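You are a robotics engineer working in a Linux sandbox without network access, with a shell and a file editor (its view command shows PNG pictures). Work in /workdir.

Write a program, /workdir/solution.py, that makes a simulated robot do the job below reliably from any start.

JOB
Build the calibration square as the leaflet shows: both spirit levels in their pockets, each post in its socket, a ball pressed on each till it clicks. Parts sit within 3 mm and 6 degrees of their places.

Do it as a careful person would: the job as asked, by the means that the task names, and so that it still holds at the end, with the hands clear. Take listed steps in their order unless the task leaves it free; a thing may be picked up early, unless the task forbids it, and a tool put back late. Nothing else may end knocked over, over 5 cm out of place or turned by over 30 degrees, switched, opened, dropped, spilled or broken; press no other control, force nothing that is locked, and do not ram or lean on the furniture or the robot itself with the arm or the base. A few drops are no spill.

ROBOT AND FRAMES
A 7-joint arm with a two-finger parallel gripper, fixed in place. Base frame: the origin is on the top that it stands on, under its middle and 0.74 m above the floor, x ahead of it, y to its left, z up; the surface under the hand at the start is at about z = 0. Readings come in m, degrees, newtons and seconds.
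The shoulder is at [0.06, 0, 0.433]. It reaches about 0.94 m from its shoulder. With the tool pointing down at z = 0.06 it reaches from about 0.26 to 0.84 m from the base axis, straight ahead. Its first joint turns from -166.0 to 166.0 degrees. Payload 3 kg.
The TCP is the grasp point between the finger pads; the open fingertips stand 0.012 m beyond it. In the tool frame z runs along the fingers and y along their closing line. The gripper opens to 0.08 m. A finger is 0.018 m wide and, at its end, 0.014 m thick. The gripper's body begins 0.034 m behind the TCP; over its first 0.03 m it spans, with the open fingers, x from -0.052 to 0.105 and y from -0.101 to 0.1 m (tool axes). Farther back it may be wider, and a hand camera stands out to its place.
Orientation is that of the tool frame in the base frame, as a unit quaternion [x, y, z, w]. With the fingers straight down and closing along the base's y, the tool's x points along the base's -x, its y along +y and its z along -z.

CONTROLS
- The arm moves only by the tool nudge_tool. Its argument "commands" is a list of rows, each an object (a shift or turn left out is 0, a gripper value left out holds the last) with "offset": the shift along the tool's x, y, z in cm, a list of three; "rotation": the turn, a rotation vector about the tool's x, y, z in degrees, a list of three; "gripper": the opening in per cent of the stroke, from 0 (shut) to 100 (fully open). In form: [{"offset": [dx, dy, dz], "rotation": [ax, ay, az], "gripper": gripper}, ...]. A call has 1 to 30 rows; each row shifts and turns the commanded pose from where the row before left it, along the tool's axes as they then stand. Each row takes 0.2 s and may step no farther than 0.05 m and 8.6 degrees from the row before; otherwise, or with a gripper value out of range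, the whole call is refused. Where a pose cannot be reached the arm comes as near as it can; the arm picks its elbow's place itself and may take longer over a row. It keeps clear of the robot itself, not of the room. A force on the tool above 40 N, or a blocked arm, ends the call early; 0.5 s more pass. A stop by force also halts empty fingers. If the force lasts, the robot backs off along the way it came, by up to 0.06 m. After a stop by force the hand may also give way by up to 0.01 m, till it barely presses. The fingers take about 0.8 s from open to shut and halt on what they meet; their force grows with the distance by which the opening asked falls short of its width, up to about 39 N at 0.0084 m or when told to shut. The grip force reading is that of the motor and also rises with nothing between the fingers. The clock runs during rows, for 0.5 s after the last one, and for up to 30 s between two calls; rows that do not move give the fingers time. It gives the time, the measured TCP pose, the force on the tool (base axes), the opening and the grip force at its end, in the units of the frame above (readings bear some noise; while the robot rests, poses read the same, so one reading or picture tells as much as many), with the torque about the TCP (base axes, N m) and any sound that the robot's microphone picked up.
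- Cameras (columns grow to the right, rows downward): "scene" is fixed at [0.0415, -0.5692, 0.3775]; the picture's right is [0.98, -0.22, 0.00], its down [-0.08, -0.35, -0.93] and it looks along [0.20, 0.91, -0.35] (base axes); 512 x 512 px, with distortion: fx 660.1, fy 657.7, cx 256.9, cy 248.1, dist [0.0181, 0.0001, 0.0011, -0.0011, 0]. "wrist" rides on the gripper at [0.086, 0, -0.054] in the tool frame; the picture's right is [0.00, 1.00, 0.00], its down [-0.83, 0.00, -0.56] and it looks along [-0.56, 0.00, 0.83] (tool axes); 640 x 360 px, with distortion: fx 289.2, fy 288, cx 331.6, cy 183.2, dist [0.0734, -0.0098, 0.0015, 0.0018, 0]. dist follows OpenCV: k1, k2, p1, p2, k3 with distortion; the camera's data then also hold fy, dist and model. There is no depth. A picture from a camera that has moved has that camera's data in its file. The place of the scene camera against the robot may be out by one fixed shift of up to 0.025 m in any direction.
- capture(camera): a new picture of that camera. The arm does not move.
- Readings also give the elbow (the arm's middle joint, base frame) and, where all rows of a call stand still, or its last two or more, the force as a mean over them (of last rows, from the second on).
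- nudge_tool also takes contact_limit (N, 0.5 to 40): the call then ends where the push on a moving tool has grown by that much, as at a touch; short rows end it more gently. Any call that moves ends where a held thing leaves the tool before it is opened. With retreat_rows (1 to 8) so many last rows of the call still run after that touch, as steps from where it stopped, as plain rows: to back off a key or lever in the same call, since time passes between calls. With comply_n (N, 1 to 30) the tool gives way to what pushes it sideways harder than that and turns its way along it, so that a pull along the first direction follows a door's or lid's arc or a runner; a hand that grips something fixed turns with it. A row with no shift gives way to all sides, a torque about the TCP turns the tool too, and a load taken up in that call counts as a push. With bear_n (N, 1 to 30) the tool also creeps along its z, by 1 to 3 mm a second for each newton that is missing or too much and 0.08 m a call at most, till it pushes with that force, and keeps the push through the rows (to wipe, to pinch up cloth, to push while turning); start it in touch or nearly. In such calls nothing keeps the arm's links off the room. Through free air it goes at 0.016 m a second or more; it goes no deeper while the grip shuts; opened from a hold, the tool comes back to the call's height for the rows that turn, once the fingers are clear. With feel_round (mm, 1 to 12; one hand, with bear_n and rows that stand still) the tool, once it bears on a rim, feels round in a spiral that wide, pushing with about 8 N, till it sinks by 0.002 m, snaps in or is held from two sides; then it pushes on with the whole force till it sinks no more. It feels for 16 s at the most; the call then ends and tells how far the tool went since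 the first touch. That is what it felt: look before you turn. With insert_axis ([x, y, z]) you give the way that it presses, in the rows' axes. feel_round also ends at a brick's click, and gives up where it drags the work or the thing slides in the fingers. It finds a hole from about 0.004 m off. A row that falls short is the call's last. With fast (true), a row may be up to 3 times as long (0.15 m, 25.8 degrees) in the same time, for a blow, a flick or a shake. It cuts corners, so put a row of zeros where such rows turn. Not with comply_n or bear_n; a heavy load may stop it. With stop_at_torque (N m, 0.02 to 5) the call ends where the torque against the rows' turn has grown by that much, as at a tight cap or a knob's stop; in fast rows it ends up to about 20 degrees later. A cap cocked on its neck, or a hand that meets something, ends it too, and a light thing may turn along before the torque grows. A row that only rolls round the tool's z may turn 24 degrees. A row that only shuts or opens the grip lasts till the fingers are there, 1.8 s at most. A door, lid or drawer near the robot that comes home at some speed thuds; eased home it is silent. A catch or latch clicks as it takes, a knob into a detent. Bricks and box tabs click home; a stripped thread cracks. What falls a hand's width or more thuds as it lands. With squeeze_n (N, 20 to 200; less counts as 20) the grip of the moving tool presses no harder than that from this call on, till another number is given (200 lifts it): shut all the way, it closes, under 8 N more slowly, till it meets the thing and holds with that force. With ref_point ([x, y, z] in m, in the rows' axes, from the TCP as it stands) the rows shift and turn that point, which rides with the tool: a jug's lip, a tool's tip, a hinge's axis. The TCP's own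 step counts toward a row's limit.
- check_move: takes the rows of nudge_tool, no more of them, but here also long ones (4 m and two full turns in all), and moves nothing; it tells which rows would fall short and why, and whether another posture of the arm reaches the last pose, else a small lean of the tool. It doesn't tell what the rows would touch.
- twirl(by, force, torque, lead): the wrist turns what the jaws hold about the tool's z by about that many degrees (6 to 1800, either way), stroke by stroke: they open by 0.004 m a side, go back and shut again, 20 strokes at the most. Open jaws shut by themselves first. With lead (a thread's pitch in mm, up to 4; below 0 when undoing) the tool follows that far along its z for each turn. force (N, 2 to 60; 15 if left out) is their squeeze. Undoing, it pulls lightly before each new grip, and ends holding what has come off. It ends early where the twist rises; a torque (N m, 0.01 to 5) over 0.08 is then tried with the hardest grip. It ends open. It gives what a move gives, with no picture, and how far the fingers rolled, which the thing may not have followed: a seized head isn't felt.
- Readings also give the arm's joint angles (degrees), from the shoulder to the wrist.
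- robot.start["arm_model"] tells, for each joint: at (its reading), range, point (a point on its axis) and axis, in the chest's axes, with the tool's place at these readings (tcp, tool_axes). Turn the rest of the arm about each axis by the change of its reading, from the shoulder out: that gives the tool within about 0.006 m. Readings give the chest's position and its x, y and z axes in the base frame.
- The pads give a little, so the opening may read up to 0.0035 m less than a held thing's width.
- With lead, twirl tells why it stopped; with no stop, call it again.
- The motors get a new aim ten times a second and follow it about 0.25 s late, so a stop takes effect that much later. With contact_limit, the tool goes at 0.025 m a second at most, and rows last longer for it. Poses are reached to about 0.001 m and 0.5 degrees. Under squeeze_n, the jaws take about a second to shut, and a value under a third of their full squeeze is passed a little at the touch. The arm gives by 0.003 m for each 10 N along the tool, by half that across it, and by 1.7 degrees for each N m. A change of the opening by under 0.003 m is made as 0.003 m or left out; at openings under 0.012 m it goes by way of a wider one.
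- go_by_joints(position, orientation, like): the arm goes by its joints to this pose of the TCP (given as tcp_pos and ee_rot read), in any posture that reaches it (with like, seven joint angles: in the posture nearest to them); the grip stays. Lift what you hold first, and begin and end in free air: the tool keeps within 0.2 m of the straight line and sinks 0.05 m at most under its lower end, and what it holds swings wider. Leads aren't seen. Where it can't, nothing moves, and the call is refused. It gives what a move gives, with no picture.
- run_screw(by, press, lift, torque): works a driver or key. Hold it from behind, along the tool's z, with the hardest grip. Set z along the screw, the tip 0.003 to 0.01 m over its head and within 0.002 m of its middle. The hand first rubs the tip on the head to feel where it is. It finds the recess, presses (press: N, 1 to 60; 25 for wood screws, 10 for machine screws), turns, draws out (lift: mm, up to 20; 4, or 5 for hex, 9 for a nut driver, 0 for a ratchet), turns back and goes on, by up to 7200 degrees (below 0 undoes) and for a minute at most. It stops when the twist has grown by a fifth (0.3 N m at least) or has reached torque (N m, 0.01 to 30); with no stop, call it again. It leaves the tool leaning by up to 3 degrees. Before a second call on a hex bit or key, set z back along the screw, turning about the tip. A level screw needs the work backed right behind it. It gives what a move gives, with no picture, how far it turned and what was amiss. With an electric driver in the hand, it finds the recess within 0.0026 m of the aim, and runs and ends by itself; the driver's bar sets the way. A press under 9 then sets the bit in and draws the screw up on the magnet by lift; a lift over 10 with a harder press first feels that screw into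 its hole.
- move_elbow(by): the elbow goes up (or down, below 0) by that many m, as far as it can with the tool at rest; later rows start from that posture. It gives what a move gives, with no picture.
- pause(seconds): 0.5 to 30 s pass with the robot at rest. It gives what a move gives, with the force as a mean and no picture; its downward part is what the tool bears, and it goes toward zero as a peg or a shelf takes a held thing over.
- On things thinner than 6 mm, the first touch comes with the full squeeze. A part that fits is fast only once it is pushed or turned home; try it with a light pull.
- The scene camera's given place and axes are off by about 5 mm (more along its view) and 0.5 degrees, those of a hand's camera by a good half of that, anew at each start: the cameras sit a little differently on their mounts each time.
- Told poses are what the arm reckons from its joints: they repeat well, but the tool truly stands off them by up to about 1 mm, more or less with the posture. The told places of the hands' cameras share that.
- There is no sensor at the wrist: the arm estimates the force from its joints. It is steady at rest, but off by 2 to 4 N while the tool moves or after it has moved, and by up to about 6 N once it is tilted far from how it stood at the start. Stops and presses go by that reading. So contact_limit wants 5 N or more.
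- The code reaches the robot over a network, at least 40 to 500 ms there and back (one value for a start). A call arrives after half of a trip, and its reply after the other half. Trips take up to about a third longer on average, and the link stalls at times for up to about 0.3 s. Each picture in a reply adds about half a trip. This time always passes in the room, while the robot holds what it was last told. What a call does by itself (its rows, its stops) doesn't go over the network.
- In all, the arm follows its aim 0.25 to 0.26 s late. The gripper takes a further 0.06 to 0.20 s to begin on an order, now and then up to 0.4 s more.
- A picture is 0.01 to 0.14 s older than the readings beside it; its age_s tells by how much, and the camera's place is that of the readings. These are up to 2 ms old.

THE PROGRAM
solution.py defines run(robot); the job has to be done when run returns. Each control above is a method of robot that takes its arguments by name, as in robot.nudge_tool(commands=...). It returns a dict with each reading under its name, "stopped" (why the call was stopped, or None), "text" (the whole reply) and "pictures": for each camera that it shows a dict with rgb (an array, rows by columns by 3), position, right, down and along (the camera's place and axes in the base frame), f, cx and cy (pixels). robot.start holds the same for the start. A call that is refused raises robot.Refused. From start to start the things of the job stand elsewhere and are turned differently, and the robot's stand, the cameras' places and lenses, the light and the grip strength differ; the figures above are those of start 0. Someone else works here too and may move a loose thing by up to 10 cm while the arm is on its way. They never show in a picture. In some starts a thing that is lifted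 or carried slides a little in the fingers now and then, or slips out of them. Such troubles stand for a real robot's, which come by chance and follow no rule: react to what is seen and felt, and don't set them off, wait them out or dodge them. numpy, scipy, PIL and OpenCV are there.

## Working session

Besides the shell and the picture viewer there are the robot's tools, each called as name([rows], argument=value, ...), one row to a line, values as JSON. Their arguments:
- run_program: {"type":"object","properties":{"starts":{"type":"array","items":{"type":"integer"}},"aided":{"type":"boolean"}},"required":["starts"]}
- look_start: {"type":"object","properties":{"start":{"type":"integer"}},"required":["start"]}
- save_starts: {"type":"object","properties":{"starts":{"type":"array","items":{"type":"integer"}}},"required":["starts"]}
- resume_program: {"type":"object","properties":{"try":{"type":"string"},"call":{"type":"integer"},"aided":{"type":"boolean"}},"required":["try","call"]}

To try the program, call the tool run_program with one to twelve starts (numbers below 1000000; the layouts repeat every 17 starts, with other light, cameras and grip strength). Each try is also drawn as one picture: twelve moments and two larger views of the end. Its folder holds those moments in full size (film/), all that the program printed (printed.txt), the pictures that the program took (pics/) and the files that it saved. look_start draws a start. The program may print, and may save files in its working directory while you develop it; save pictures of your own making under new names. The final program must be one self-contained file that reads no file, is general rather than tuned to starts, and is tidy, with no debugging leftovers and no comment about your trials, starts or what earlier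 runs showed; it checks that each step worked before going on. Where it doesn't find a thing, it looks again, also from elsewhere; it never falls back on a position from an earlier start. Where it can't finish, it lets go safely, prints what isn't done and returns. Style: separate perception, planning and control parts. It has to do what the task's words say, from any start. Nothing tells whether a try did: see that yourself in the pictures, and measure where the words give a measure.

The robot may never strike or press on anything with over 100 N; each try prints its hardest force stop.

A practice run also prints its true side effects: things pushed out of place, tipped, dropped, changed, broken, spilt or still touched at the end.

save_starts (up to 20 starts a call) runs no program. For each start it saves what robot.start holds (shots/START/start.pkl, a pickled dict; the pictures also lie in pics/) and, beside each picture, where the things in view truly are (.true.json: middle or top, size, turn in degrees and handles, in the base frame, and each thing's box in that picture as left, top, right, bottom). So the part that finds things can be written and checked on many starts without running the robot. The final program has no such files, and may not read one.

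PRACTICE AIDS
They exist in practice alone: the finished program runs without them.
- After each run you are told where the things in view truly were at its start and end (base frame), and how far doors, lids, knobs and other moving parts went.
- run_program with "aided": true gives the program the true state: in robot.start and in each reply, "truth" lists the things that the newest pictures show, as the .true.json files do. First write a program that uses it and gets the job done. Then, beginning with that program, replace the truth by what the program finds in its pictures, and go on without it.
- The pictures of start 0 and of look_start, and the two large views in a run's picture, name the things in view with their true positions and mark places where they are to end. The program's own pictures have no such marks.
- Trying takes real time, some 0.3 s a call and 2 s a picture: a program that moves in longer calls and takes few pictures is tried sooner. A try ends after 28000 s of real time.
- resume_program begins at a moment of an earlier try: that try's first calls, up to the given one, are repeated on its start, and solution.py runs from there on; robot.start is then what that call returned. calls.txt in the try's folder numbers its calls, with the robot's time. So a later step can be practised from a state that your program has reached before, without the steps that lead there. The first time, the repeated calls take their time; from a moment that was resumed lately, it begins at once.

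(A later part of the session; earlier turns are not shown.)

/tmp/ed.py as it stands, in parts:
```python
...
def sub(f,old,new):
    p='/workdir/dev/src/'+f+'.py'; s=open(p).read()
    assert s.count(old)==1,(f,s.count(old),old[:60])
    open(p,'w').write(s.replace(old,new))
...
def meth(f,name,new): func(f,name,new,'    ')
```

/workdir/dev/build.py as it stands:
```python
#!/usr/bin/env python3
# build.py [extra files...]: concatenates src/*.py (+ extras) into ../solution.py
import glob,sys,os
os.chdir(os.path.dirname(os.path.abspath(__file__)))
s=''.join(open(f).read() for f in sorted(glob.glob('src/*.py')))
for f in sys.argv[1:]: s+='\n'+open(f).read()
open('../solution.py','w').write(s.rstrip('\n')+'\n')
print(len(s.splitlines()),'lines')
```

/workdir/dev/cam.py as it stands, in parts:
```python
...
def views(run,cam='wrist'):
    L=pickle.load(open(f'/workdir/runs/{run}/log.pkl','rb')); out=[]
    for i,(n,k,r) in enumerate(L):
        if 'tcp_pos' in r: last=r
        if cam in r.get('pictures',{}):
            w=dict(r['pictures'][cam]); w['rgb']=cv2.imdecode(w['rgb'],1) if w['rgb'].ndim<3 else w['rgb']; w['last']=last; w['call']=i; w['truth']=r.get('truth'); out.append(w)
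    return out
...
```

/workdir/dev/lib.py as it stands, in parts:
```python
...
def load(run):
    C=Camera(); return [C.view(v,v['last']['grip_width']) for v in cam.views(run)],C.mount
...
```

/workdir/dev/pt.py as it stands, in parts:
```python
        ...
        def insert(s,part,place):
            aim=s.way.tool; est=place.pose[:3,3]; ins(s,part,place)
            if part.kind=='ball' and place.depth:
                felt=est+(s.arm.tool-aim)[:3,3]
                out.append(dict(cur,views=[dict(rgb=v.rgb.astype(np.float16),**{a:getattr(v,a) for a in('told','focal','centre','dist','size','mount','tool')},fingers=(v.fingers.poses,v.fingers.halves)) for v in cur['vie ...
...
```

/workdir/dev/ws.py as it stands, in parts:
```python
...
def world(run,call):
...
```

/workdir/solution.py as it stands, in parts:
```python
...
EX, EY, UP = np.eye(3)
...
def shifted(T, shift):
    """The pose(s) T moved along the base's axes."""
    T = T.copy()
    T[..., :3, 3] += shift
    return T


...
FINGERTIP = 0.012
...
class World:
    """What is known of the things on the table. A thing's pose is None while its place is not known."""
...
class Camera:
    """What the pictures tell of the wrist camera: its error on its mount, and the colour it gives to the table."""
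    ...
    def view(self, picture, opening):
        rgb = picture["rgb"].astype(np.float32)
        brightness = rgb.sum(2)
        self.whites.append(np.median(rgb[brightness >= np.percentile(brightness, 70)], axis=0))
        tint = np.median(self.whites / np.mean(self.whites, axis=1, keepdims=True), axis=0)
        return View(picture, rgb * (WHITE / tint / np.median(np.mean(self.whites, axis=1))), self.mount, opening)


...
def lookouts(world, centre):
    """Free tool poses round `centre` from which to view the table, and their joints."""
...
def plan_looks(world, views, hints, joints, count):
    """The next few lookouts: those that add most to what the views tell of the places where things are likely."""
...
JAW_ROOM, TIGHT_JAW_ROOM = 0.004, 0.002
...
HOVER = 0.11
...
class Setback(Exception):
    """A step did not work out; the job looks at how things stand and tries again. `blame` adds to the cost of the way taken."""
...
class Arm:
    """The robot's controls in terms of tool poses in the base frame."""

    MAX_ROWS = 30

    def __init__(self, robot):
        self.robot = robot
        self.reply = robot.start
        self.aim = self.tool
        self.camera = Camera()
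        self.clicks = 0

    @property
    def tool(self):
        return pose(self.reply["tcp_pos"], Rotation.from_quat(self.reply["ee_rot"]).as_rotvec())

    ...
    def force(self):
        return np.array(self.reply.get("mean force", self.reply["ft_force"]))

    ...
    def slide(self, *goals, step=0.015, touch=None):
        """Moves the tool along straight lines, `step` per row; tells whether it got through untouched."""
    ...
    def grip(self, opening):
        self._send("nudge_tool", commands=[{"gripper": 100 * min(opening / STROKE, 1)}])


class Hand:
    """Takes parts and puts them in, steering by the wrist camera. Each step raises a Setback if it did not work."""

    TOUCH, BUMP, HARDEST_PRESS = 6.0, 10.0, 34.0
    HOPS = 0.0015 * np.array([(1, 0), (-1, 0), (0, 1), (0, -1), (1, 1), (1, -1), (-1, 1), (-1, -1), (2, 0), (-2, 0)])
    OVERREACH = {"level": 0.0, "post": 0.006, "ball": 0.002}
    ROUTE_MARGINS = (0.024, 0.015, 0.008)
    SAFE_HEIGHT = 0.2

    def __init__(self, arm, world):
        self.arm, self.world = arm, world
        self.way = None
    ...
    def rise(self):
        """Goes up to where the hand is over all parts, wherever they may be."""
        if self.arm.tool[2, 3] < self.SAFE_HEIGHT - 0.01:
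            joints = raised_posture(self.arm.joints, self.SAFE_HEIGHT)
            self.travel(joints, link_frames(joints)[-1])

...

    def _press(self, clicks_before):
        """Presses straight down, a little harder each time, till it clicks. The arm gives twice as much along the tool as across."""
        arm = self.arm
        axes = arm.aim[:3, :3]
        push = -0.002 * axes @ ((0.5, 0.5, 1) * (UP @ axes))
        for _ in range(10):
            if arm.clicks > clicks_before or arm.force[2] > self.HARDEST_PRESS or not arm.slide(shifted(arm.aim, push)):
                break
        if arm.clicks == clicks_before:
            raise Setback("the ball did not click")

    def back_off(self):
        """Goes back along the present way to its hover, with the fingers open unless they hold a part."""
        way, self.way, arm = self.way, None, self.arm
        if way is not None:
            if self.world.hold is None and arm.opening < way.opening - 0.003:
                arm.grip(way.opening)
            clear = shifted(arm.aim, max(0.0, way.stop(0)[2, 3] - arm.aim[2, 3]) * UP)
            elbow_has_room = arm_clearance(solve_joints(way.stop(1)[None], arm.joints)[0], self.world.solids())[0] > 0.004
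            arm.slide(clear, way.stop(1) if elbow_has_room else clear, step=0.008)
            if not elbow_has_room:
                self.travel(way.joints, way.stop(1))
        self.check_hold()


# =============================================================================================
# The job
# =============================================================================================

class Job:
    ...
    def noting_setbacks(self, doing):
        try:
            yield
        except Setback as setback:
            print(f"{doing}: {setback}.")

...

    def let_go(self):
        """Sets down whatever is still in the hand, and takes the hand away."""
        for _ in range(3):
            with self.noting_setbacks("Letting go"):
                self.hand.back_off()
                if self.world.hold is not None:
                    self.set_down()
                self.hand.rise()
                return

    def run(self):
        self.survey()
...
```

```bash
cd /workdir/dev; cat src/42_looking.py src/40_planning.py
```

```text
# ----- Where to look -----

UNSEEN_ROOM = Boxes.spanning(((-1.2, 1.2), (-1.2, 1.2), (0, 0.28)))
LOOKOUT_HEIGHT = 0.38
FULL_COVER = 1.2

Lookout = namedtuple("Lookout", "tool joints cover")


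def obstacles(world):
    """What the arm has to keep clear of; till the tall leaflet is found, that is all the room near the table."""
    return world.solids() if world.leaflet.pose is not None else UNSEEN_ROOM


def hand_boxes(world, opening):
    return PALM + finger_boxes(opening) + (world.hold.body if world.hold else Boxes())


def panorama(tool):
    """Tool poses that turn the camera all round, high over the place where the tool is."""
    position = np.append(tool[:2, 3], max(tool[2, 3], LOOKOUT_HEIGHT))
    heading = np.arctan2(position[1], position[0] - SHOULDER[0])
    return [tool_pose(position, heading + np.radians(turn), np.radians(5)) for turn in (95, 180, 270, 360)]


def cover(view, points, blockers):
    """How much a view tells of each point on the table."""
    return view.sees(points, blockers, border=12) * np.minimum(sharpness(view.eye, points), 0.6 * FULL_COVER)


def lookout_spots(world, start):
    """Places for the tool that are surely on this side of the wall: before the leaflet, or else over the frame, or else inward of the start."""
    if world.frame.pose is None:
        inward = unit((SHOULDER - start) * (1, 1, 0))
        return np.array([start * (1, 1, 0) + step * inward + z * UP for step in (0, 0.06, 0.12) for z in (LOOKOUT_HEIGHT, LOOKOUT_HEIGHT + 0.1)])
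    centre = world.frame.pose[:3, 3]
    reach, heights = (0.2, [LOOKOUT_HEIGHT]) if world.leaflet.pose is None else (0.42, [0.22, 0.34])
    spots = np.vstack([ground_grid(centre, reach, 0.1, z).reshape(-1, 3) for z in heights])
    spots = spots[np.linalg.norm((spots - centre)[:, :2], axis=1) < reach + 0.01]
    return spots if world.leaflet.pose is None else spots[apply(inverse(world.leaflet.pose), spots)[:, 1] < 0]


def lookouts(world, start):
    """Free tool poses from which to view the table, and their joints."""
    spots = lookout_spots(world, start)
    radius = np.linalg.norm((spots - SHOULDER)[:, :2], axis=1)
    tools = np.array([tool_pose(spot, np.radians(yaw), np.radians(12)) for spot in spots for yaw in range(0, 360, 60)])
    tools = tools[np.repeat((radius > 0.3) & (radius < 0.72), 6)]
    joints, reached = solve_joints(tools)
    free = reached & (body_clearance(joints, hand_boxes(world, STROKE), obstacles(world)) >= ROOMY) & (posture_cost(joints) < 1.5)
    return tools[free], joints[free]


def plan_looks(world, views, hints, joints, count):
    """The next few lookouts: those that add most to what the views tell of the places where things are likely."""
    centre = world.frame.pose[:3, 3] if world.frame.pose is not None else views[0].tool[:3, 3]
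    known = np.array([thing.middle for thing in world.things if thing.pose is not None and thing is not world.leaflet] + [centre])
    points = ground_grid(centre, 0.72, 0.04, 0.01).reshape(-1, 3)
    points = points[within_reach(points)]

    def nearness(anchors, width):
        return np.exp(-np.linalg.norm((points[:, None] - anchors)[..., :2], axis=2).min(1) ** 2 / (2 * width ** 2))

    interest = 0.3 * nearness(centre[None], 0.3) + nearness(known, 0.1) + (12 * nearness(np.array(hints), 0.08) if hints else 0)
    doubtful = [part.middle for part in world.parts if part.pose is not None and part.place is None and not hints]
    points, interest = np.vstack([points, *doubtful]), np.append(interest, np.full(len(doubtful), 12.0))
    if world.leaflet.pose is None:
        points, interest = np.vstack([points, circle(0.38, 0.13, centre[:2])]), np.append(interest, np.full(32, 10.0))
    points, interest = points[interest > 0.05], interest[interest > 0.05]
    blockers = world.tall_solids()
    covered = sum(cover(view, points, blockers) for view in views)
    options = [Lookout(tool, posture, cover(views[0].from_tool(tool), points, blockers)) for tool, posture in zip(*lookouts(world, centre))]
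    eyes, chosen = [view.eye for view in views], []

    def worth(option):
        eye = (option.tool @ CAMERA_IN_TOOL)[:3, 3]
        gain = interest @ (np.exp(-2 * covered / FULL_COVER) * (1 - np.exp(-2 * option.cover / FULL_COVER)))
        return gain * min(1.0, np.linalg.norm(eyes - eye, axis=1).min() / 0.08) / (1 + 0.04 * np.abs(option.joints - joints).sum())

    while options and len(chosen) < count:
        chosen.append(max(options, key=worth))
        covered, joints = covered + chosen[-1].cover, chosen[-1].joints
        eyes.append((chosen[-1].tool @ CAMERA_IN_TOOL)[:3, 3])
    return chosen


# =============================================================================================
# Planning
# =============================================================================================

CARRY_ROOM = 0.033
JOINT_MARGIN = np.radians([4, 4, 4, 1.5, 4, 3, 8])
STRAIGHT_ELBOW = np.radians(27)


def elbow_up_posture(tools):
    """The joints that bring the tool near each pose with the arm in one upright plane."""
    wrist = tools[:, :3, 3] - WRIST_TO_TCP * tools[:, :3, 2] - SHOULDER
    heading = np.arctan2(wrist[:, 1], wrist[:, 0])
    lean = np.arctan2(tools[:, 0, 2] * np.cos(heading) + tools[:, 1, 2] * np.sin(heading), -tools[:, 2, 2])
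    out = np.hypot(wrist[:, 0], wrist[:, 1]) - LINKS[6][0] * np.cos(lean)
    rise = wrist[:, 2] - LINKS[6][0] * np.sin(lean)
    crank, upper, fore = LINKS[3][0], LINKS[2][1], LINKS[4][1]
    a, b = np.hypot(upper, crank), np.hypot(fore, crank)
    span = np.clip(np.hypot(out, rise), 0.2, a + b - 0.004)
    joints = np.zeros((len(tools), 7))
    joints[:, 0] = heading
    joints[:, 1] = np.arctan2(out, rise) - np.arccos((a * a + span ** 2 - b * b) / (2 * a * span)) - np.arctan2(crank, upper)
    joints[:, 3] = np.pi - np.arccos((a * a + b * b - span ** 2) / (2 * a * b)) + STRAIGHT_ELBOW
    joints[:, 5] = np.pi - joints[:, 1] - joints[:, 3] - lean
    rest = np.swapaxes(link_frames(joints)[:, -1, :3, :3], 1, 2) @ tools[:, :3, :3]
    roll, middle = np.arctan2(rest[:, 1, 0] - rest[:, 0, 1], rest[:, 0, 0] + rest[:, 1, 1]), JOINT_RANGE[6].mean()
    joints[:, 6] = (roll - middle + np.pi) % (2 * np.pi) - np.pi + middle
    return joints


def solve_joints(tools, near=None):
    """Joints for a stack of tool poses, and which of the poses they reach."""
    joints = elbow_up_posture(tools) if near is None else np.array(np.broadcast_to(near, (len(tools), 7)))
    low, high = JOINT_RANGE[:, 0] + JOINT_MARGIN, JOINT_RANGE[:, 1] - JOINT_MARGIN
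    low[3] = STRAIGHT_ELBOW + np.radians(9)
    open_ = np.arange(len(tools))
    for _ in range(30):
        if not len(open_):
            break
        joints[open_] = np.clip(joints[open_], low, high)
        frames, goals = link_frames(joints[open_]), tools[open_]
        turn = Rotation.from_matrix(goals[:, :3, :3] @ np.swapaxes(frames[:, -1, :3, :3], 1, 2)).as_rotvec()
        error = np.hstack([goals[:, :3, 3] - frames[:, -1, :3, 3], 0.3 * turn])
        off = np.linalg.norm(error, axis=1) > 3e-4
        open_, frames, error = open_[off], frames[off], error[off]
        axes = frames[:, :7, :3, 2] * JOINT_SIGN[:, None]
        effect = np.concatenate([np.cross(axes, frames[:, -1:, :3, 3] - frames[:, :7, :3, 3]), 0.3 * axes], axis=2)
        step = (effect @ np.linalg.solve(np.swapaxes(effect, 1, 2) @ effect + 5e-5 * np.eye(6), error[..., None]))[..., 0]
        joints[open_] += step * np.minimum(1, 0.3 / (np.abs(step).max(1, keepdims=True) + 1e-9))
    reached = np.ones(len(tools), bool)
    reached[open_] = False
    return joints, reached


def posture_cost(joints):
    """Grows as the arm stretches, twists out of its plane or nears a joint's end."""
    room = np.minimum(joints - JOINT_RANGE[:, 0], JOINT_RANGE[:, 1] - joints)
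    cramped = np.maximum(0, 1 - room / np.radians([20, 15, 20, 8, 20, 15, 25])) ** 2
    stretched = np.maximum(0, 1 - (joints[..., 3] - STRAIGHT_ELBOW) / np.radians(35)) ** 2
    return 1.5 * cramped.sum(-1) + 3 * stretched + 0.6 * (joints[..., 2] ** 2 + joints[..., 4] ** 2)


def arm_clearance(joints, obstacles):
    """The gap that the arm keeps to the obstacles, the table and its own stand; its boxes are roomy on the side that folds."""
    frames = link_frames(joints)
    upper_arm, elbow, forearm, wrist = (boxes.at(frames[:, k]) for k, boxes in ARM_LINKS.items())
    arm = upper_arm + elbow + forearm + wrist
    return np.minimum.reduce([clearance(arm, obstacles), lowest(arm), clearance(elbow + wrist, STAND) + 0.01, clearance(forearm, STAND) + 0.019])


def body_clearance(joints, hand, obstacles):
    """The gap that arm and hand keep to the obstacles, the table and the robot's stand in each posture."""
    hand = hand.at(link_frames(joints)[:, -1])
    return np.minimum.reduce([clearance(hand, obstacles + STAND), lowest(hand), arm_clearance(joints, obstacles)])


def joint_line(start, end):
    """Closely spaced postures from one to another."""
    count = int(np.abs(end - start) @ [0.8, 0.8, 0.5, 0.6, 0.3, 0.3, 0.12] / 0.012) + 2
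    return np.linspace(start, end, count)


def postures_on(start, route):
    return np.vstack([joint_line(a, b) for a, b in zip([start] + route, route)])


def raised_posture(joints, height):
    """A posture with the tool at least this high, drawn toward mid reach where it has to be."""
    tool = link_frames(joints)[-1]
    rise = np.array([0, 0, max(0.0, height - tool[2, 3])])
    out = (tool[:3, 3] - SHOULDER) * (1, 1, 0)
    inward = 0.52 * unit(out) - out
    options, reached = solve_joints(np.array([shifted(tool, rise + share * inward) for share in (0, 0.15, 0.35, 0.6, 1)]), joints)
    return options[reached.argmax()] if reached.any() else joints


def low_route(line, hand, obstacles, room_needed):
    """Postures along a line of others that keep the hand as low as the things on its way allow."""
    tools, heights, stride = link_frames(line)[:, -1], np.arange(0.04, 0.3, 0.01), 15
    tried = np.vstack([shifted(tools, (height - tools[:, 2, 3:]) * UP) for height in heights])
    blocked = (clearance(hand.at(tried), obstacles + STAND) < room_needed(tried) + 0.0015) | (lowest(hand.at(tried)) < CARRY_ROOM)
    levels = maximum_filter1d((blocked.reshape(len(heights), -1) * heights[:, None]).max(0) + 0.01, 2 * stride + 1)
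    stops = np.linspace(0, len(line) - 1, (len(line) - 2) // stride + 2).round().astype(int)
    rise = levels[stops] - tools[stops, 2, 3]
    rise[[0, -1]] = np.maximum(rise[[0, -1]], 0)
    postures, reached = solve_joints(shifted(tools[stops], rise[:, None] * UP), line[stops])
    return list(postures[reached])


def low_routes(start, goal, hand, obstacles, room_needed):
    """Low routes straight there and round either side; first the one that spends the least of its way high up."""
    first, middle, last = link_frames(np.array([start, (start + goal) / 2, goal]))[:, -1]
    aside = np.cross(UP, (last - first)[:3, 3])
    bends, reached = solve_joints(np.array([shifted(middle, share * aside) for share in (0, 0.2, -0.2, 0.4, -0.4)]), (start + goal) / 2)
    routes = [low_route(np.vstack([joint_line(start, bend), joint_line(bend, goal)]), hand, obstacles, room_needed) for bend in bends[reached]]

    def exposure(route):
        return (link_frames(postures_on(start, route + [goal]))[:, -1, 2, 3] ** 2).sum()

    return sorted(routes, key=exposure)


def tucked_posture(joints, height, radius):
    """A posture on the same side of the stand, with the fingers straight down at this height and reach."""
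    tool = link_frames(joints)[-1]
    out = (tool[:3, 3] - SHOULDER) * (1, 1, 0)
    position = (tool[:3, 3] - out + radius * unit(out)) * (1, 1, 0) + height * UP
    tucked, reached = solve_joints(tool_pose(position, yaw_of(tool))[None], joints)
    return tucked[0] if reached[0] else joints


def raised_routes(start, goal):
    """Yields ever higher lists of postures between two others."""
    yield []
    for height in (0.12, 0.16, 0.2, 0.25, 0.3, 0.36, 0.43, 0.5):
        leave, arrive = raised_posture(start, height), raised_posture(goal, height)
        yield from ([arrive], [leave], [leave, arrive])
        for radius in (0.4, 0.55, 0.33, 0.27):
            yield [leave, tucked_posture((leave + arrive) / 2, height, radius), arrive]
            yield [leave, tucked_posture(leave, height, radius), tucked_posture(arrive, height, radius), arrive]


def plan_route(start, goal, hand, obstacles, margin, low):
    """Postures to pass, each on a straight line in the joints from the last, or None. Near its ends, a route may be as tight as they are."""
    ends = body_clearance(np.array([start, goal]), hand, obstacles)
    end_points = link_frames(np.array([start, goal]))[:, -1, :3, 3]

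    def room_needed(tools):
        travel = np.linalg.norm(tools[:, None, :3, 3] - end_points, axis=2)
        return np.minimum((ends - 0.002 + 0.12 * travel).min(1), margin)

    def is_free(route):
        postures = postures_on(start, route)
        return (body_clearance(postures, hand, obstacles) >= room_needed(link_frames(postures)[:, -1])).all()

    routes = chain(low_routes(start, goal, hand, obstacles, room_needed) if low else [], raised_routes(start, goal))
    return next(filter(is_free, (route + [goal] for route in routes)), None)
```

```bash
cd /workdir/dev; cat src/44_grasping.py; cat ed.py
```

```text
# ----- How to take a part and put it down -----

TILTS = np.radians([0, 8, -8, 15, -15, 20, -20, 25, -25, 30, -30, 36, 42, 47])
STEEPEST_PUT = np.radians(68)
MISFITS = {"level": [(skew, 0) for skew in np.radians([0, -14, 14, -26, 26])],
           "post": [(skew, 0) for skew in np.radians([0, -15, 15, -30, 30, -45, 45, -61, 61])],
           "ball": [(0, aside) for aside in (0, -0.012, 0.012, -0.024, 0.024)]}
TIP_ROOMS = {"level": (0.002, 0.0052, 0.0085), "post": (0.002,), "ball": (0.002,)}
JAW_ROOM, TIGHT_JAW_ROOM = 0.004, 0.002
ENTRY_ROOM = 0.008
HOVER = 0.11
LEVEL_DROP, HIGHEST_DROP = 0.0025, 0.012
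BATCHES = (0, 0.5, 1.2, 2.5, 4, 99)
AWKWARD = 7.5

# A tool pose at which the fingers shut on a part or let it go, the part's pose between them, and how far they open.
Grasp = namedtuple("Grasp", "tool seat opening doubt")


@dataclass
class Approach:
    """The tool's way to a grasp: from its hover, down along `rise`, and last straight down by `lift`."""
    cost: float
    tool: np.ndarray
    opening: float
    hold: Hold
    lift: float
    rise: np.ndarray
    joints: np.ndarray
    place: Place = None

    def stop(self, share):
        """The tool's pose on that way: 0 is just clear of the grasp, 1 is the hover."""
        return shifted(self.tool, self.lift * UP + share * self.rise)


def fingertip_depth(tilt):
    """How far the fingers reach below the TCP."""
    return FINGERTIP * np.cos(tilt) + 0.009 * abs(np.sin(tilt))


def grip_lines(part):
    """Where a part can be gripped: a point, the heading of the closing line, and how much less sure that is than the best."""
    T, all_round = part.pose, np.radians(np.arange(0, 180, 15))
    headings = np.arctan2(T[1, :3], T[0, :3])

    def sidelong(point, heading, doubt):
        return [(point + aside * flat_pose(0, 0, 0, heading)[:3, 1], heading, doubt + 2.5 * bool(aside)) for aside in (0, -0.0045, 0.0045)]

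    if part.kind == "ball":
        return sum((sidelong(T[:3, 3], headings[2] + turn, 2 * abs(np.cos(turn) * np.sin(lean_of(T)))) for turn in all_round), [])
    if part.kind == "level":
        lines = [(apply(T, x * EX), headings[k], (x / 0.013) ** 2) for k in (1, 2) if abs(T[2, k]) < 0.45 for x in (0, -0.007, 0.007, -0.013, 0.013)]
        return lines + (sidelong(T[:3, 3], headings[0], 1.0) if abs(T[2, 0]) < 0.45 else [])
    length = POST_LENGTH[part.colour]
    near_top = [(length - 0.014, 0.0), (length - 0.006, 0.3), (length, 1.0)]
    if abs(T[2, 2]) > 0.99:
        return [(apply(T, z * UP), heading, doubt) for heading in all_round for z, doubt in near_top]
    lines = [(apply(T, z * UP), headings[2] + np.pi / 2, doubt) for z, doubt in near_top + [(z, 1.0) for z in np.arange(0, length - 0.02, 0.012)]]
    return lines + (sidelong(apply(T, (length + PIN - SPIGOT) / 2 * UP), headings[2], 3.0) if abs(T[2, 2]) < 0.1 else [])


def grasps(part):
    """The ways to grip a part with the fingertips just off what it lies on. A part on the table may be gripped askew or off centre; it slides into line."""
    floor = part.bottom_at(part.pose)
    lying = floor < BALL_BOARD_TOP / 2 and (part.kind == "ball" or abs(part.pose[2, 0 if part.kind == "level" else 2]) < 0.1)
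    options = product(grip_lines(part), (-1, 1), TILTS, MISFITS[part.kind] if lying else [(0, 0)], TIP_ROOMS[part.kind])
    for (point, heading, doubt), side, tilt, (skew, aside), keep in options:
        tool = tool_pose(point, heading + skew + side * np.pi / 2, tilt) @ pose(aside * EY)
        above = max(0.0, floor + keep + fingertip_depth(tilt) - point[2])
        tool = shifted(tool, above * UP - min(above, 0.006) * tool[:3, 2] * (1, 1, 0))
        seat = pose(point + aside * tool[:3, 1], skew * UP) @ shifted(part.pose, -point)
        width = Hold(part, inverse(tool) @ seat).width / np.cos(skew) + 0.022 * abs(np.tan(skew)) + 2 * abs(aside)
        if width + 2 * JAW_ROOM < STROKE:
            yield Grasp(tool, seat, width + 2 * JAW_ROOM, doubt + 6 * abs(skew) + 3 * (keep > 0.006) + 5 * bool(aside))
            if not skew:
                yield Grasp(tool, seat, width + 2 * TIGHT_JAW_ROOM, doubt + 1.5 + 3 * (keep > 0.006) + 5 * bool(aside))


def slant_cost(tools):
    """Grows as the fingers leave the vertical, the more so with the camera low or with one finger low."""
    ahead, aside = np.arcsin(np.clip(tools[..., 2, 0], -1, 1)), np.arcsin(np.clip(tools[..., 2, 1], -1, 1))
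    return (ahead / np.radians(np.where(ahead > 0, 34, 25))) ** 2 + (aside / np.radians(15)) ** 2


def crowding(boxes, paths, solids, least, enough):
    """A cost for each path of poses that grows as the boxes on it near a solid; without end under `least`."""
    moving = boxes.at(paths.reshape(-1, 4, 4))
    gaps = np.array([lowest(moving) * enough / 0.002] + [clearance(moving, solid) for solid in solids])
    gaps = gaps.reshape(len(gaps), *paths.shape[:2]).min(2)
    too_near = (gaps < least).any(0) | (lowest(moving).reshape(paths.shape[:2]).min(1) < least)
    return np.where(too_near, np.inf, (np.maximum(0, 1 - gaps / enough) ** 2).sum(0))


def postures_along(paths):
    """The joints at some poses of each path, as the arm takes them on its way back from the last; and whether it reaches them all."""
    postures, reached = [], True
    for mark in np.unique([0, paths.shape[1] * 2 // 3, paths.shape[1] - 1])[::-1]:
        joints, there = solve_joints(paths[:, mark], postures[-1] if postures else None)
        reached = reached & there & (np.abs(joints - (postures or [joints])[-1]).max(1) < 0.7)
        postures.append(joints)
    return np.stack(postures, axis=1), reached


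def rate_paths(world, part, tools, seats, shifts, opening):
    """The cost of carrying each tool pose, and the part at its seat there, through its shifts; and the joints at the last."""
    solids = [STAND, world.wall] + [thing.body.at(thing.pose) for thing in world.things if thing.pose is not None and thing is not part]
    paths, carried = (shifted(np.repeat(poses[:, None], shifts.shape[1], 1), shifts) for poses in (tools, seats))
    joints, reached = postures_along(paths)
    costs = np.where(reached, posture_cost(joints).max(1), np.inf)

    def arm_crowding(k):
        gaps = arm_clearance(joints[k].reshape(-1, 7), world.solids(part)).reshape(k.sum(), -1).min(1)
        return np.where(gaps < 0.012, np.inf, 5 * (1 - gaps / ROOMY) ** 2)

    checks = [lambda k: 2.0 * crowding(PALM, paths[k], solids, 0.003, 0.025),
              lambda k: 1.5 * crowding(finger_boxes(opening), paths[k], solids, 0.0005, 0.008), arm_crowding]
    if shifts.shape[1] > 3:
        checks.append(lambda k: crowding(part.body, carried[k, 3:], solids, 0.0, 0.008))
    for check in checks:
        free = np.isfinite(costs)
        if free.any():
            costs[free] += check(free)
    return costs, joints[:, 0]


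def approaches(world, part, options, lift, avoided):
    """The free ways to these grasps, the cheapest first: back along the fingers, straight up, or up toward mid reach."""
    tools, seats, openings, doubts = map(np.array, zip(*options))
    costs = doubts + slant_cost(tools)
    costs += occluders(world, part).hide(apply(seats[0], part.body.poses[0, :3, 3]), (tools @ CAMERA_IN_TOOL)[:, :3, 3] + 0.03 * UP)
    for failed, blame in avoided:
        unlike = np.linalg.norm((tools - failed)[:, :3] * (1, 1, 1, 12), axis=(1, 2))
        costs += np.where(unlike < 0.2, blame, min(blame, 2.0) * (unlike < 0.5))
    chances = 0 if part.kind == "ball" and lean_of(seats[0]) > np.radians(45) else Hold.chances
    out = (tools[:, :3, 3] - SHOULDER) * (1, 1, 0)
    rises = (-tools[:, :3, 2], np.tile(UP, (len(tools), 1)), unit(UP + 0.6 * unit(0.5 * unit(out) - out)))
    shares, ways = np.array([0, 0, 0, 0.15, 0.3, 0.5, 0.75, 1])[:, None], []
    for opening in np.unique(openings.round(3)):
        k = np.flatnonzero(openings.round(3) == opening)
        k = k[np.isfinite(rate_paths(world, part, tools[k], seats[k], np.zeros((len(k), 1, 3)), opening)[0])]
        for extra, rise in zip((0.0, 0.2, 0.4), rises) if len(k) else ():
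            shifts = np.array([0, 0.5, 1, 1, 1, 1, 1, 1])[:, None] * lift * UP + shares * HOVER * rise[k, None]
            path_costs, joints = rate_paths(world, part, tools[k], seats[k], shifts, opening)
            ways += [Approach(costs[i] + cost + extra, tools[i], opening, Hold(part, inverse(tools[i]) @ seats[i], chances), lift, HOVER * rise[i], posture)
                     for i, cost, posture in zip(k, path_costs, joints) if np.isfinite(costs[i] + cost)]
    return sorted(ways, key=lambda way: way.cost)


def lowered(world, way, hand):
    """The way with its hover no higher than the hand needs to get free, so that a part that slips does not fall far."""
    shares = np.array([0.35, 0.55, 0.75])
    hovers = np.array([way.stop(share) for share in shares])
    joints, reached = solve_joints(hovers, way.joints)
    gaps = np.min([clearance(hand.at(shifted(hovers, rise * UP)), obstacles(world) + STAND) for rise in (0, 0.04, 0.08)], axis=0)
    roomy = np.flatnonzero(reached & (gaps > 0.012))
    return replace(way, rise=shares[roomy[0]] * way.rise, joints=joints[roomy[0]]) if len(roomy) else way


def ways_to_take(world, part, avoided):
    """Yields ever less likely ways to take a part, in batches, each with the least that the batch can cost."""
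    options = list(grasps(part))
    if options:
        tools, seats, _, doubts = map(np.array, zip(*options))
        least, gaps = doubts + slant_cost(tools), clearance(part.body.at(np.array([part.pose, *seats])), STAND + world.solids(part))
        least[(clearance(PALM.at(tools), part.body.at(part.pose)) < 0.004) | (gaps[1:] < min(gaps[0], 0.002) - 0.0005)] = np.inf
        in_hole = part.kind == "post" and lean_of(part.pose) < np.radians(20)
        lift = ENTRY_ROOM + (SPIGOT if in_hole else PIN if part.pose[2, 3] > BAR_TOP + 0.006 else 0)
        for low, high in zip(BATCHES, BATCHES[1:]):
            batch = [grasp for grasp, cost in zip(options, least) if low <= cost < high]
            yield approaches(world, part, batch, lift, avoided) if batch else []


def righting_costs(world, part, seats):
    """For each pose of a toppled part, how hard it is to grip it at the slants from which it can be set upright."""
    costs, shifts = [], np.tile(np.outer((0, HOVER / 2, HOVER), UP), (len(seats), 1, 1))
    tops = [apply(seat, POST_LENGTH.get(part.colour, 0) * UP) * (1, 1, 0) + 1.5 * FINGERTIP * UP for seat in seats]
    for turn, tilt in ((np.pi, TILTS.max()), (0, TILTS.min())):
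        tools = np.array([tool_pose(top, np.arctan2(seat[1, 2], seat[0, 2]) + turn, tilt) for top, seat in zip(tops, seats)])
        costs.append(np.minimum(rate_paths(world, part, tools, np.array(seats), shifts, STROKE / 2)[0], 6.0))
    return np.mean(costs, axis=0)


def way_to_put(world, hold, place, avoided, limit=np.inf):
    """The cheapest way to bring a held part into a place, if there is one that costs less than `limit`."""
    pocket = hold.part.kind == "level" and place.holder is not None
    seat = shifted(place.pose, pocket * LEVEL_DROP * UP)
    seats = [displaced(seat, np.append(np.zeros(3), yaw * UP)) for yaw in np.radians(np.arange(0, 360, 180 if pocket else 15))]
    tool = seat @ inverse(hold.offset)
    if (place.parts and hold.chances <= 0) or -tool[2, 2] < np.cos(STEEPEST_PUT) or slant_cost(tool) >= limit:
        return None
    doubts = righting_costs(world, hold.part, seats) if lean_of(seat) > np.radians(45) else np.zeros(len(seats))
    options = [Grasp(seat @ inverse(hold.offset), seat, hold.width + 2 * TIGHT_JAW_ROOM + 0.003, doubt) for seat, doubt in zip(seats, doubts)]
    ways = approaches(world, hold.part, options, ENTRY_ROOM + place.depth, avoided)
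    return replace(ways[0], place=place) if ways and ways[0].cost < limit else None


def free_spots(world, count=3):
    """Roomy places among the things on the table, at a good reach."""
    known = np.array([thing.middle[:2] for thing in world.things if thing.pose is not None] + [(0, 0)], np.float32)
    points = ground_grid(world.frame.pose[:3, 3], 0.5, 0.02, 0.0).reshape(-1, 3)
    points = points[[cv2.pointPolygonTest(cv2.convexHull(known), tuple(point[:2]), False) > 0 for point in points]]
    merit = (np.minimum(world.solids().distance(points), 0.09) + 0.5 * np.minimum(world.tall_solids().distance(points + 0.1 * UP), 0.2)
             - 0.2 * np.abs(np.linalg.norm((points - SHOULDER)[:, :2], axis=1) - 0.55))
    spots = []
    while len(points) and len(spots) < count:
        spots.append(points[merit.argmax()])
        apart = np.linalg.norm(points - spots[-1], axis=1) > 0.08
        points, merit = points[apart], merit[apart]
    return spots


def settling(part, T):
    """The lean at which a part comes to rest when it is let go on the table in the pose T, and how far it turns on the way."""
    lean = lean_of(T)
    if part.kind == "level":
        return np.round(lean / (np.pi / 2)) * np.pi / 2, np.arccos(min(1.0, np.abs(T[2, 1:3]).max()))
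    rest = np.pi / 2 if part.kind == "post" else 0.0 if lean < np.radians(20) else max(lean, np.radians(80))
    return rest, abs(rest - lean)


def stopovers(world, hold, spots):
    """Places where a held part can be set down to be gripped anew, each with the cost of what is then left to do."""
    part, options = hold.part, []
    if part.kind == "post" and world.post_board.pose is not None:
        holes = [Place("a hole of the board", [], world.post_board, pose((x, 0, POST_BOARD_TOP)), SPIGOT) for x in BOARD_STATIONS]
        options += [(0.0, hole) for hole in holes if world.solids(world.post_board, part).distance(hole.pose[None, :3, 3])[0] > 0.01]
    for tilt in TILTS:
        T = tool_pose((0, 0, 0), 0, tilt) @ hold.offset
        drop = max(0.0, fingertip_depth(tilt) + part.bottom_at(T) + 0.001)
        T = shifted(T, (0.001 + drop - part.bottom_at(T)) * UP - T[:3, 3] * (1, 1, 0))
        rest, topple = settling(part, T)
        if drop < HIGHEST_DROP and (part.kind == "ball" or topple < np.radians(25)):
            left_to_do = 20 * rest + 10 * topple + (drop / 0.004) ** 2
            options += [(left_to_do, Place("a free spot on the table", [], None, shifted(T, spot), 0.0)) for spot in spots]
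    return sorted(options, key=lambda option: option[0])


def way_to_stopover(world, hold, spots, avoided, limit=np.inf):
    """The cheapest way to set a held part down, if there is one that costs less than `limit`."""
    best = None
    for left_to_do, place in stopovers(world, hold, spots):
        way = way_to_put(world, hold, place, avoided, limit - left_to_do)
        if way is not None:
            best = replace(way, cost=way.cost + left_to_do)
            limit = best.cost
    return best


def plan_pick(world, place, avoided):
    """The way to take a part that brings it to the place at the least cost; to a stopover if none leads there with ease."""
    loose = [part for part in place.parts if part.pose is not None and part.place is None]
    best, least, distinct = None, np.inf, {}

    def weigh(ways, onward):
        nonlocal best, least
        for way in ways:
            put = onward(way.hold, least - way.cost) if way.cost < least else None
            if put is not None:
                best, least = way, way.cost + put.cost

    for bound, batches in zip(BATCHES[1:], zip_longest(*(ways_to_take(world, part, avoided) for part in loose), fillvalue=[])):
        fresh = {}
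        for way in sorted(sum(batches, []), key=lambda way: way.cost):
            key = tuple(np.round(np.append(way.hold.offset[:3, 3] / 0.001, way.hold.offset[:3, 2] / 0.04)))
            if key not in distinct or way.cost < distinct[key].cost:
                distinct[key] = fresh[key] = way
        weigh(fresh.values(), lambda hold, limit: way_to_put(world, hold, place, avoided, limit))
        if least < bound + 1:
            break
    if best is None or best.cost > AWKWARD:
        spots, least = free_spots(world), np.inf
        easier = [way for way in distinct.values() if best is None or way.cost < best.cost - AWKWARD / 1.5]
        hopeful = sorted(easier, key=lambda way: way.cost + min((left for left, _ in stopovers(world, way.hold, spots)), default=np.inf))
        weigh(hopeful, lambda hold, limit: way_to_stopover(world, hold, spots, avoided, limit - 1))
    return best


import re
def sub(f,old,new):
    p='/workdir/dev/src/'+f+'.py'; s=open(p).read()
    assert s.count(old)==1,(f,s.count(old),old[:60])
    open(p,'w').write(s.replace(old,new))
def func(f,name,new,indent=''):
    """replace a def (or class) by name"""
    p='/workdir/dev/src/'+f+'.py'; L=open(p).read().split('\n')
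    k=[i for i,l in enumerate(L) if re.match(indent+r'(def|class) '+name+r'\b',l)]; assert len(k)==1,(f,name,k)
    a=k[0]; b=a+1
    while b<len(L) and (not L[b].strip() or len(L[b])-len(L[b].lstrip())>len(indent)): b+=1
    while not L[b-1].strip(): b-=1
    if not new:
        while b<len(L)-1 and not L[b].strip(): b+=1
    L[a:b]=new.strip('\n').split('\n') if new else []
    open(p,'w').write('\n'.join(L))
def meth(f,name,new): func(f,name,new,'    ')
```

```bash
cd /workdir/dev; cat > e_.py <<'E'
from ed import *
meth('52_hand','_press','''
    def _press(self, clicks_before):
        """Presses straight down, a little harder each time, till it clicks; a ball that binds is eased and pressed again."""
        arm, start = self.arm, self.arm.tool
        push = -0.002 * start[:3, :3] @ (arm.GIVE * (UP @ start[:3, :3]))

        def step_while(shift, go_on):
            for _ in range(12):
                if arm.clicks == clicks_before and go_on(arm.force[2]):
                    drift = (arm.tool - start)[:3, 3] * (1, 1, 0)
                    arm.slide(shifted(arm.aim, shift - drift / 2))

        for _ in range(3):
            step_while(push, lambda force: force < self.HARDEST_PRESS)
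            if arm.force[2] < self.TOUCH:
                break
            step_while(-2 * push, lambda force: force > self.TOUCH)
        if arm.clicks == clicks_before:
            raise Setback("the ball did not click")

    def put_straight_down(self):
        """Lowers the held part till it touches whatever is under it, and leaves it there."""
        arm = self.arm
        arm.slide(shifted(arm.aim, (1.5 * FINGERTIP - arm.aim[2, 3]) * UP), touch=self.TOUCH)
        arm.grip(arm.opening + 2 * JAW_ROOM)
        self.world.hold = None
        arm.slide(shifted(arm.aim, HOVER * UP))
''')
sub('52_hand','6.0, 10.0, 34.0','6.0, 10.0, 31.0')
sub('50_control','''    MAX_ROWS = 30
''','''    MAX_ROWS = 30
    GIVE = np.array([0.5, 0.5, 1.0])  # how it yields to a force along each of the tool's axes
''')
meth('60_job','let_go','''
    def let_go(self):
        """Sets down whatever is still in the hand, on a free spot if it can, and takes the hand away."""
        for put_away in (self.set_down, self.set_down, self.hand.put_straight_down):
            with self.noting_setbacks("Letting go"):
                self.hand.back_off()
                if self.world.hold is not None:
                    put_away()
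                self.hand.rise()
                return
''')
sub('42_looking','zip(*lookouts(world, centre))','zip(*lookouts(world, views[0].tool[:3, 3]))')
E
python e_.py && python build.py logwrap.py && cat > q13.py <<'E'
import sys,pickle,cv2,numpy as np
sys.path.insert(0,'/workdir')
import solution as S
for s in (108,107,100):
    L=pickle.load(open(f'/workdir/runs/031_start{s}/log.pkl','rb'))
    w=S.World(); cam=S.Camera(); vs=[]
    for n,k,r in L[:11]:
        if n=='capture':
            p=dict(r['pictures']['wrist']); p['rgb']=cv2.imdecode(p['rgb'],1); vs.append(cam.view(p,.08))
    j=np.radians(L[0][2]['joint angles'])
    ch=S.plan_looks(w,vs,[],j,3)
    print(s,len(vs),np.round(L[0][2]['tcp_pos'],2),[np.round(c.tool[:3,3],2).tolist() for c in ch])
E
OMP_NUM_THREADS=1 python q13.py
```

```text
2358 lines
108 5 [ 0.48 -0.15  0.27] [[0.42, -0.13, 0.48], [0.48, -0.15, 0.48], [0.48, -0.15, 0.48]]
107 5 [ 0.42 -0.25  0.29] [[0.37, -0.21, 0.48], [0.42, -0.25, 0.48], [0.42, -0.25, 0.48]]
100 5 [ 0.42 -0.24  0.33] [[0.37, -0.2, 0.48], [0.42, -0.24, 0.48], [0.42, -0.24, 0.48]]
```

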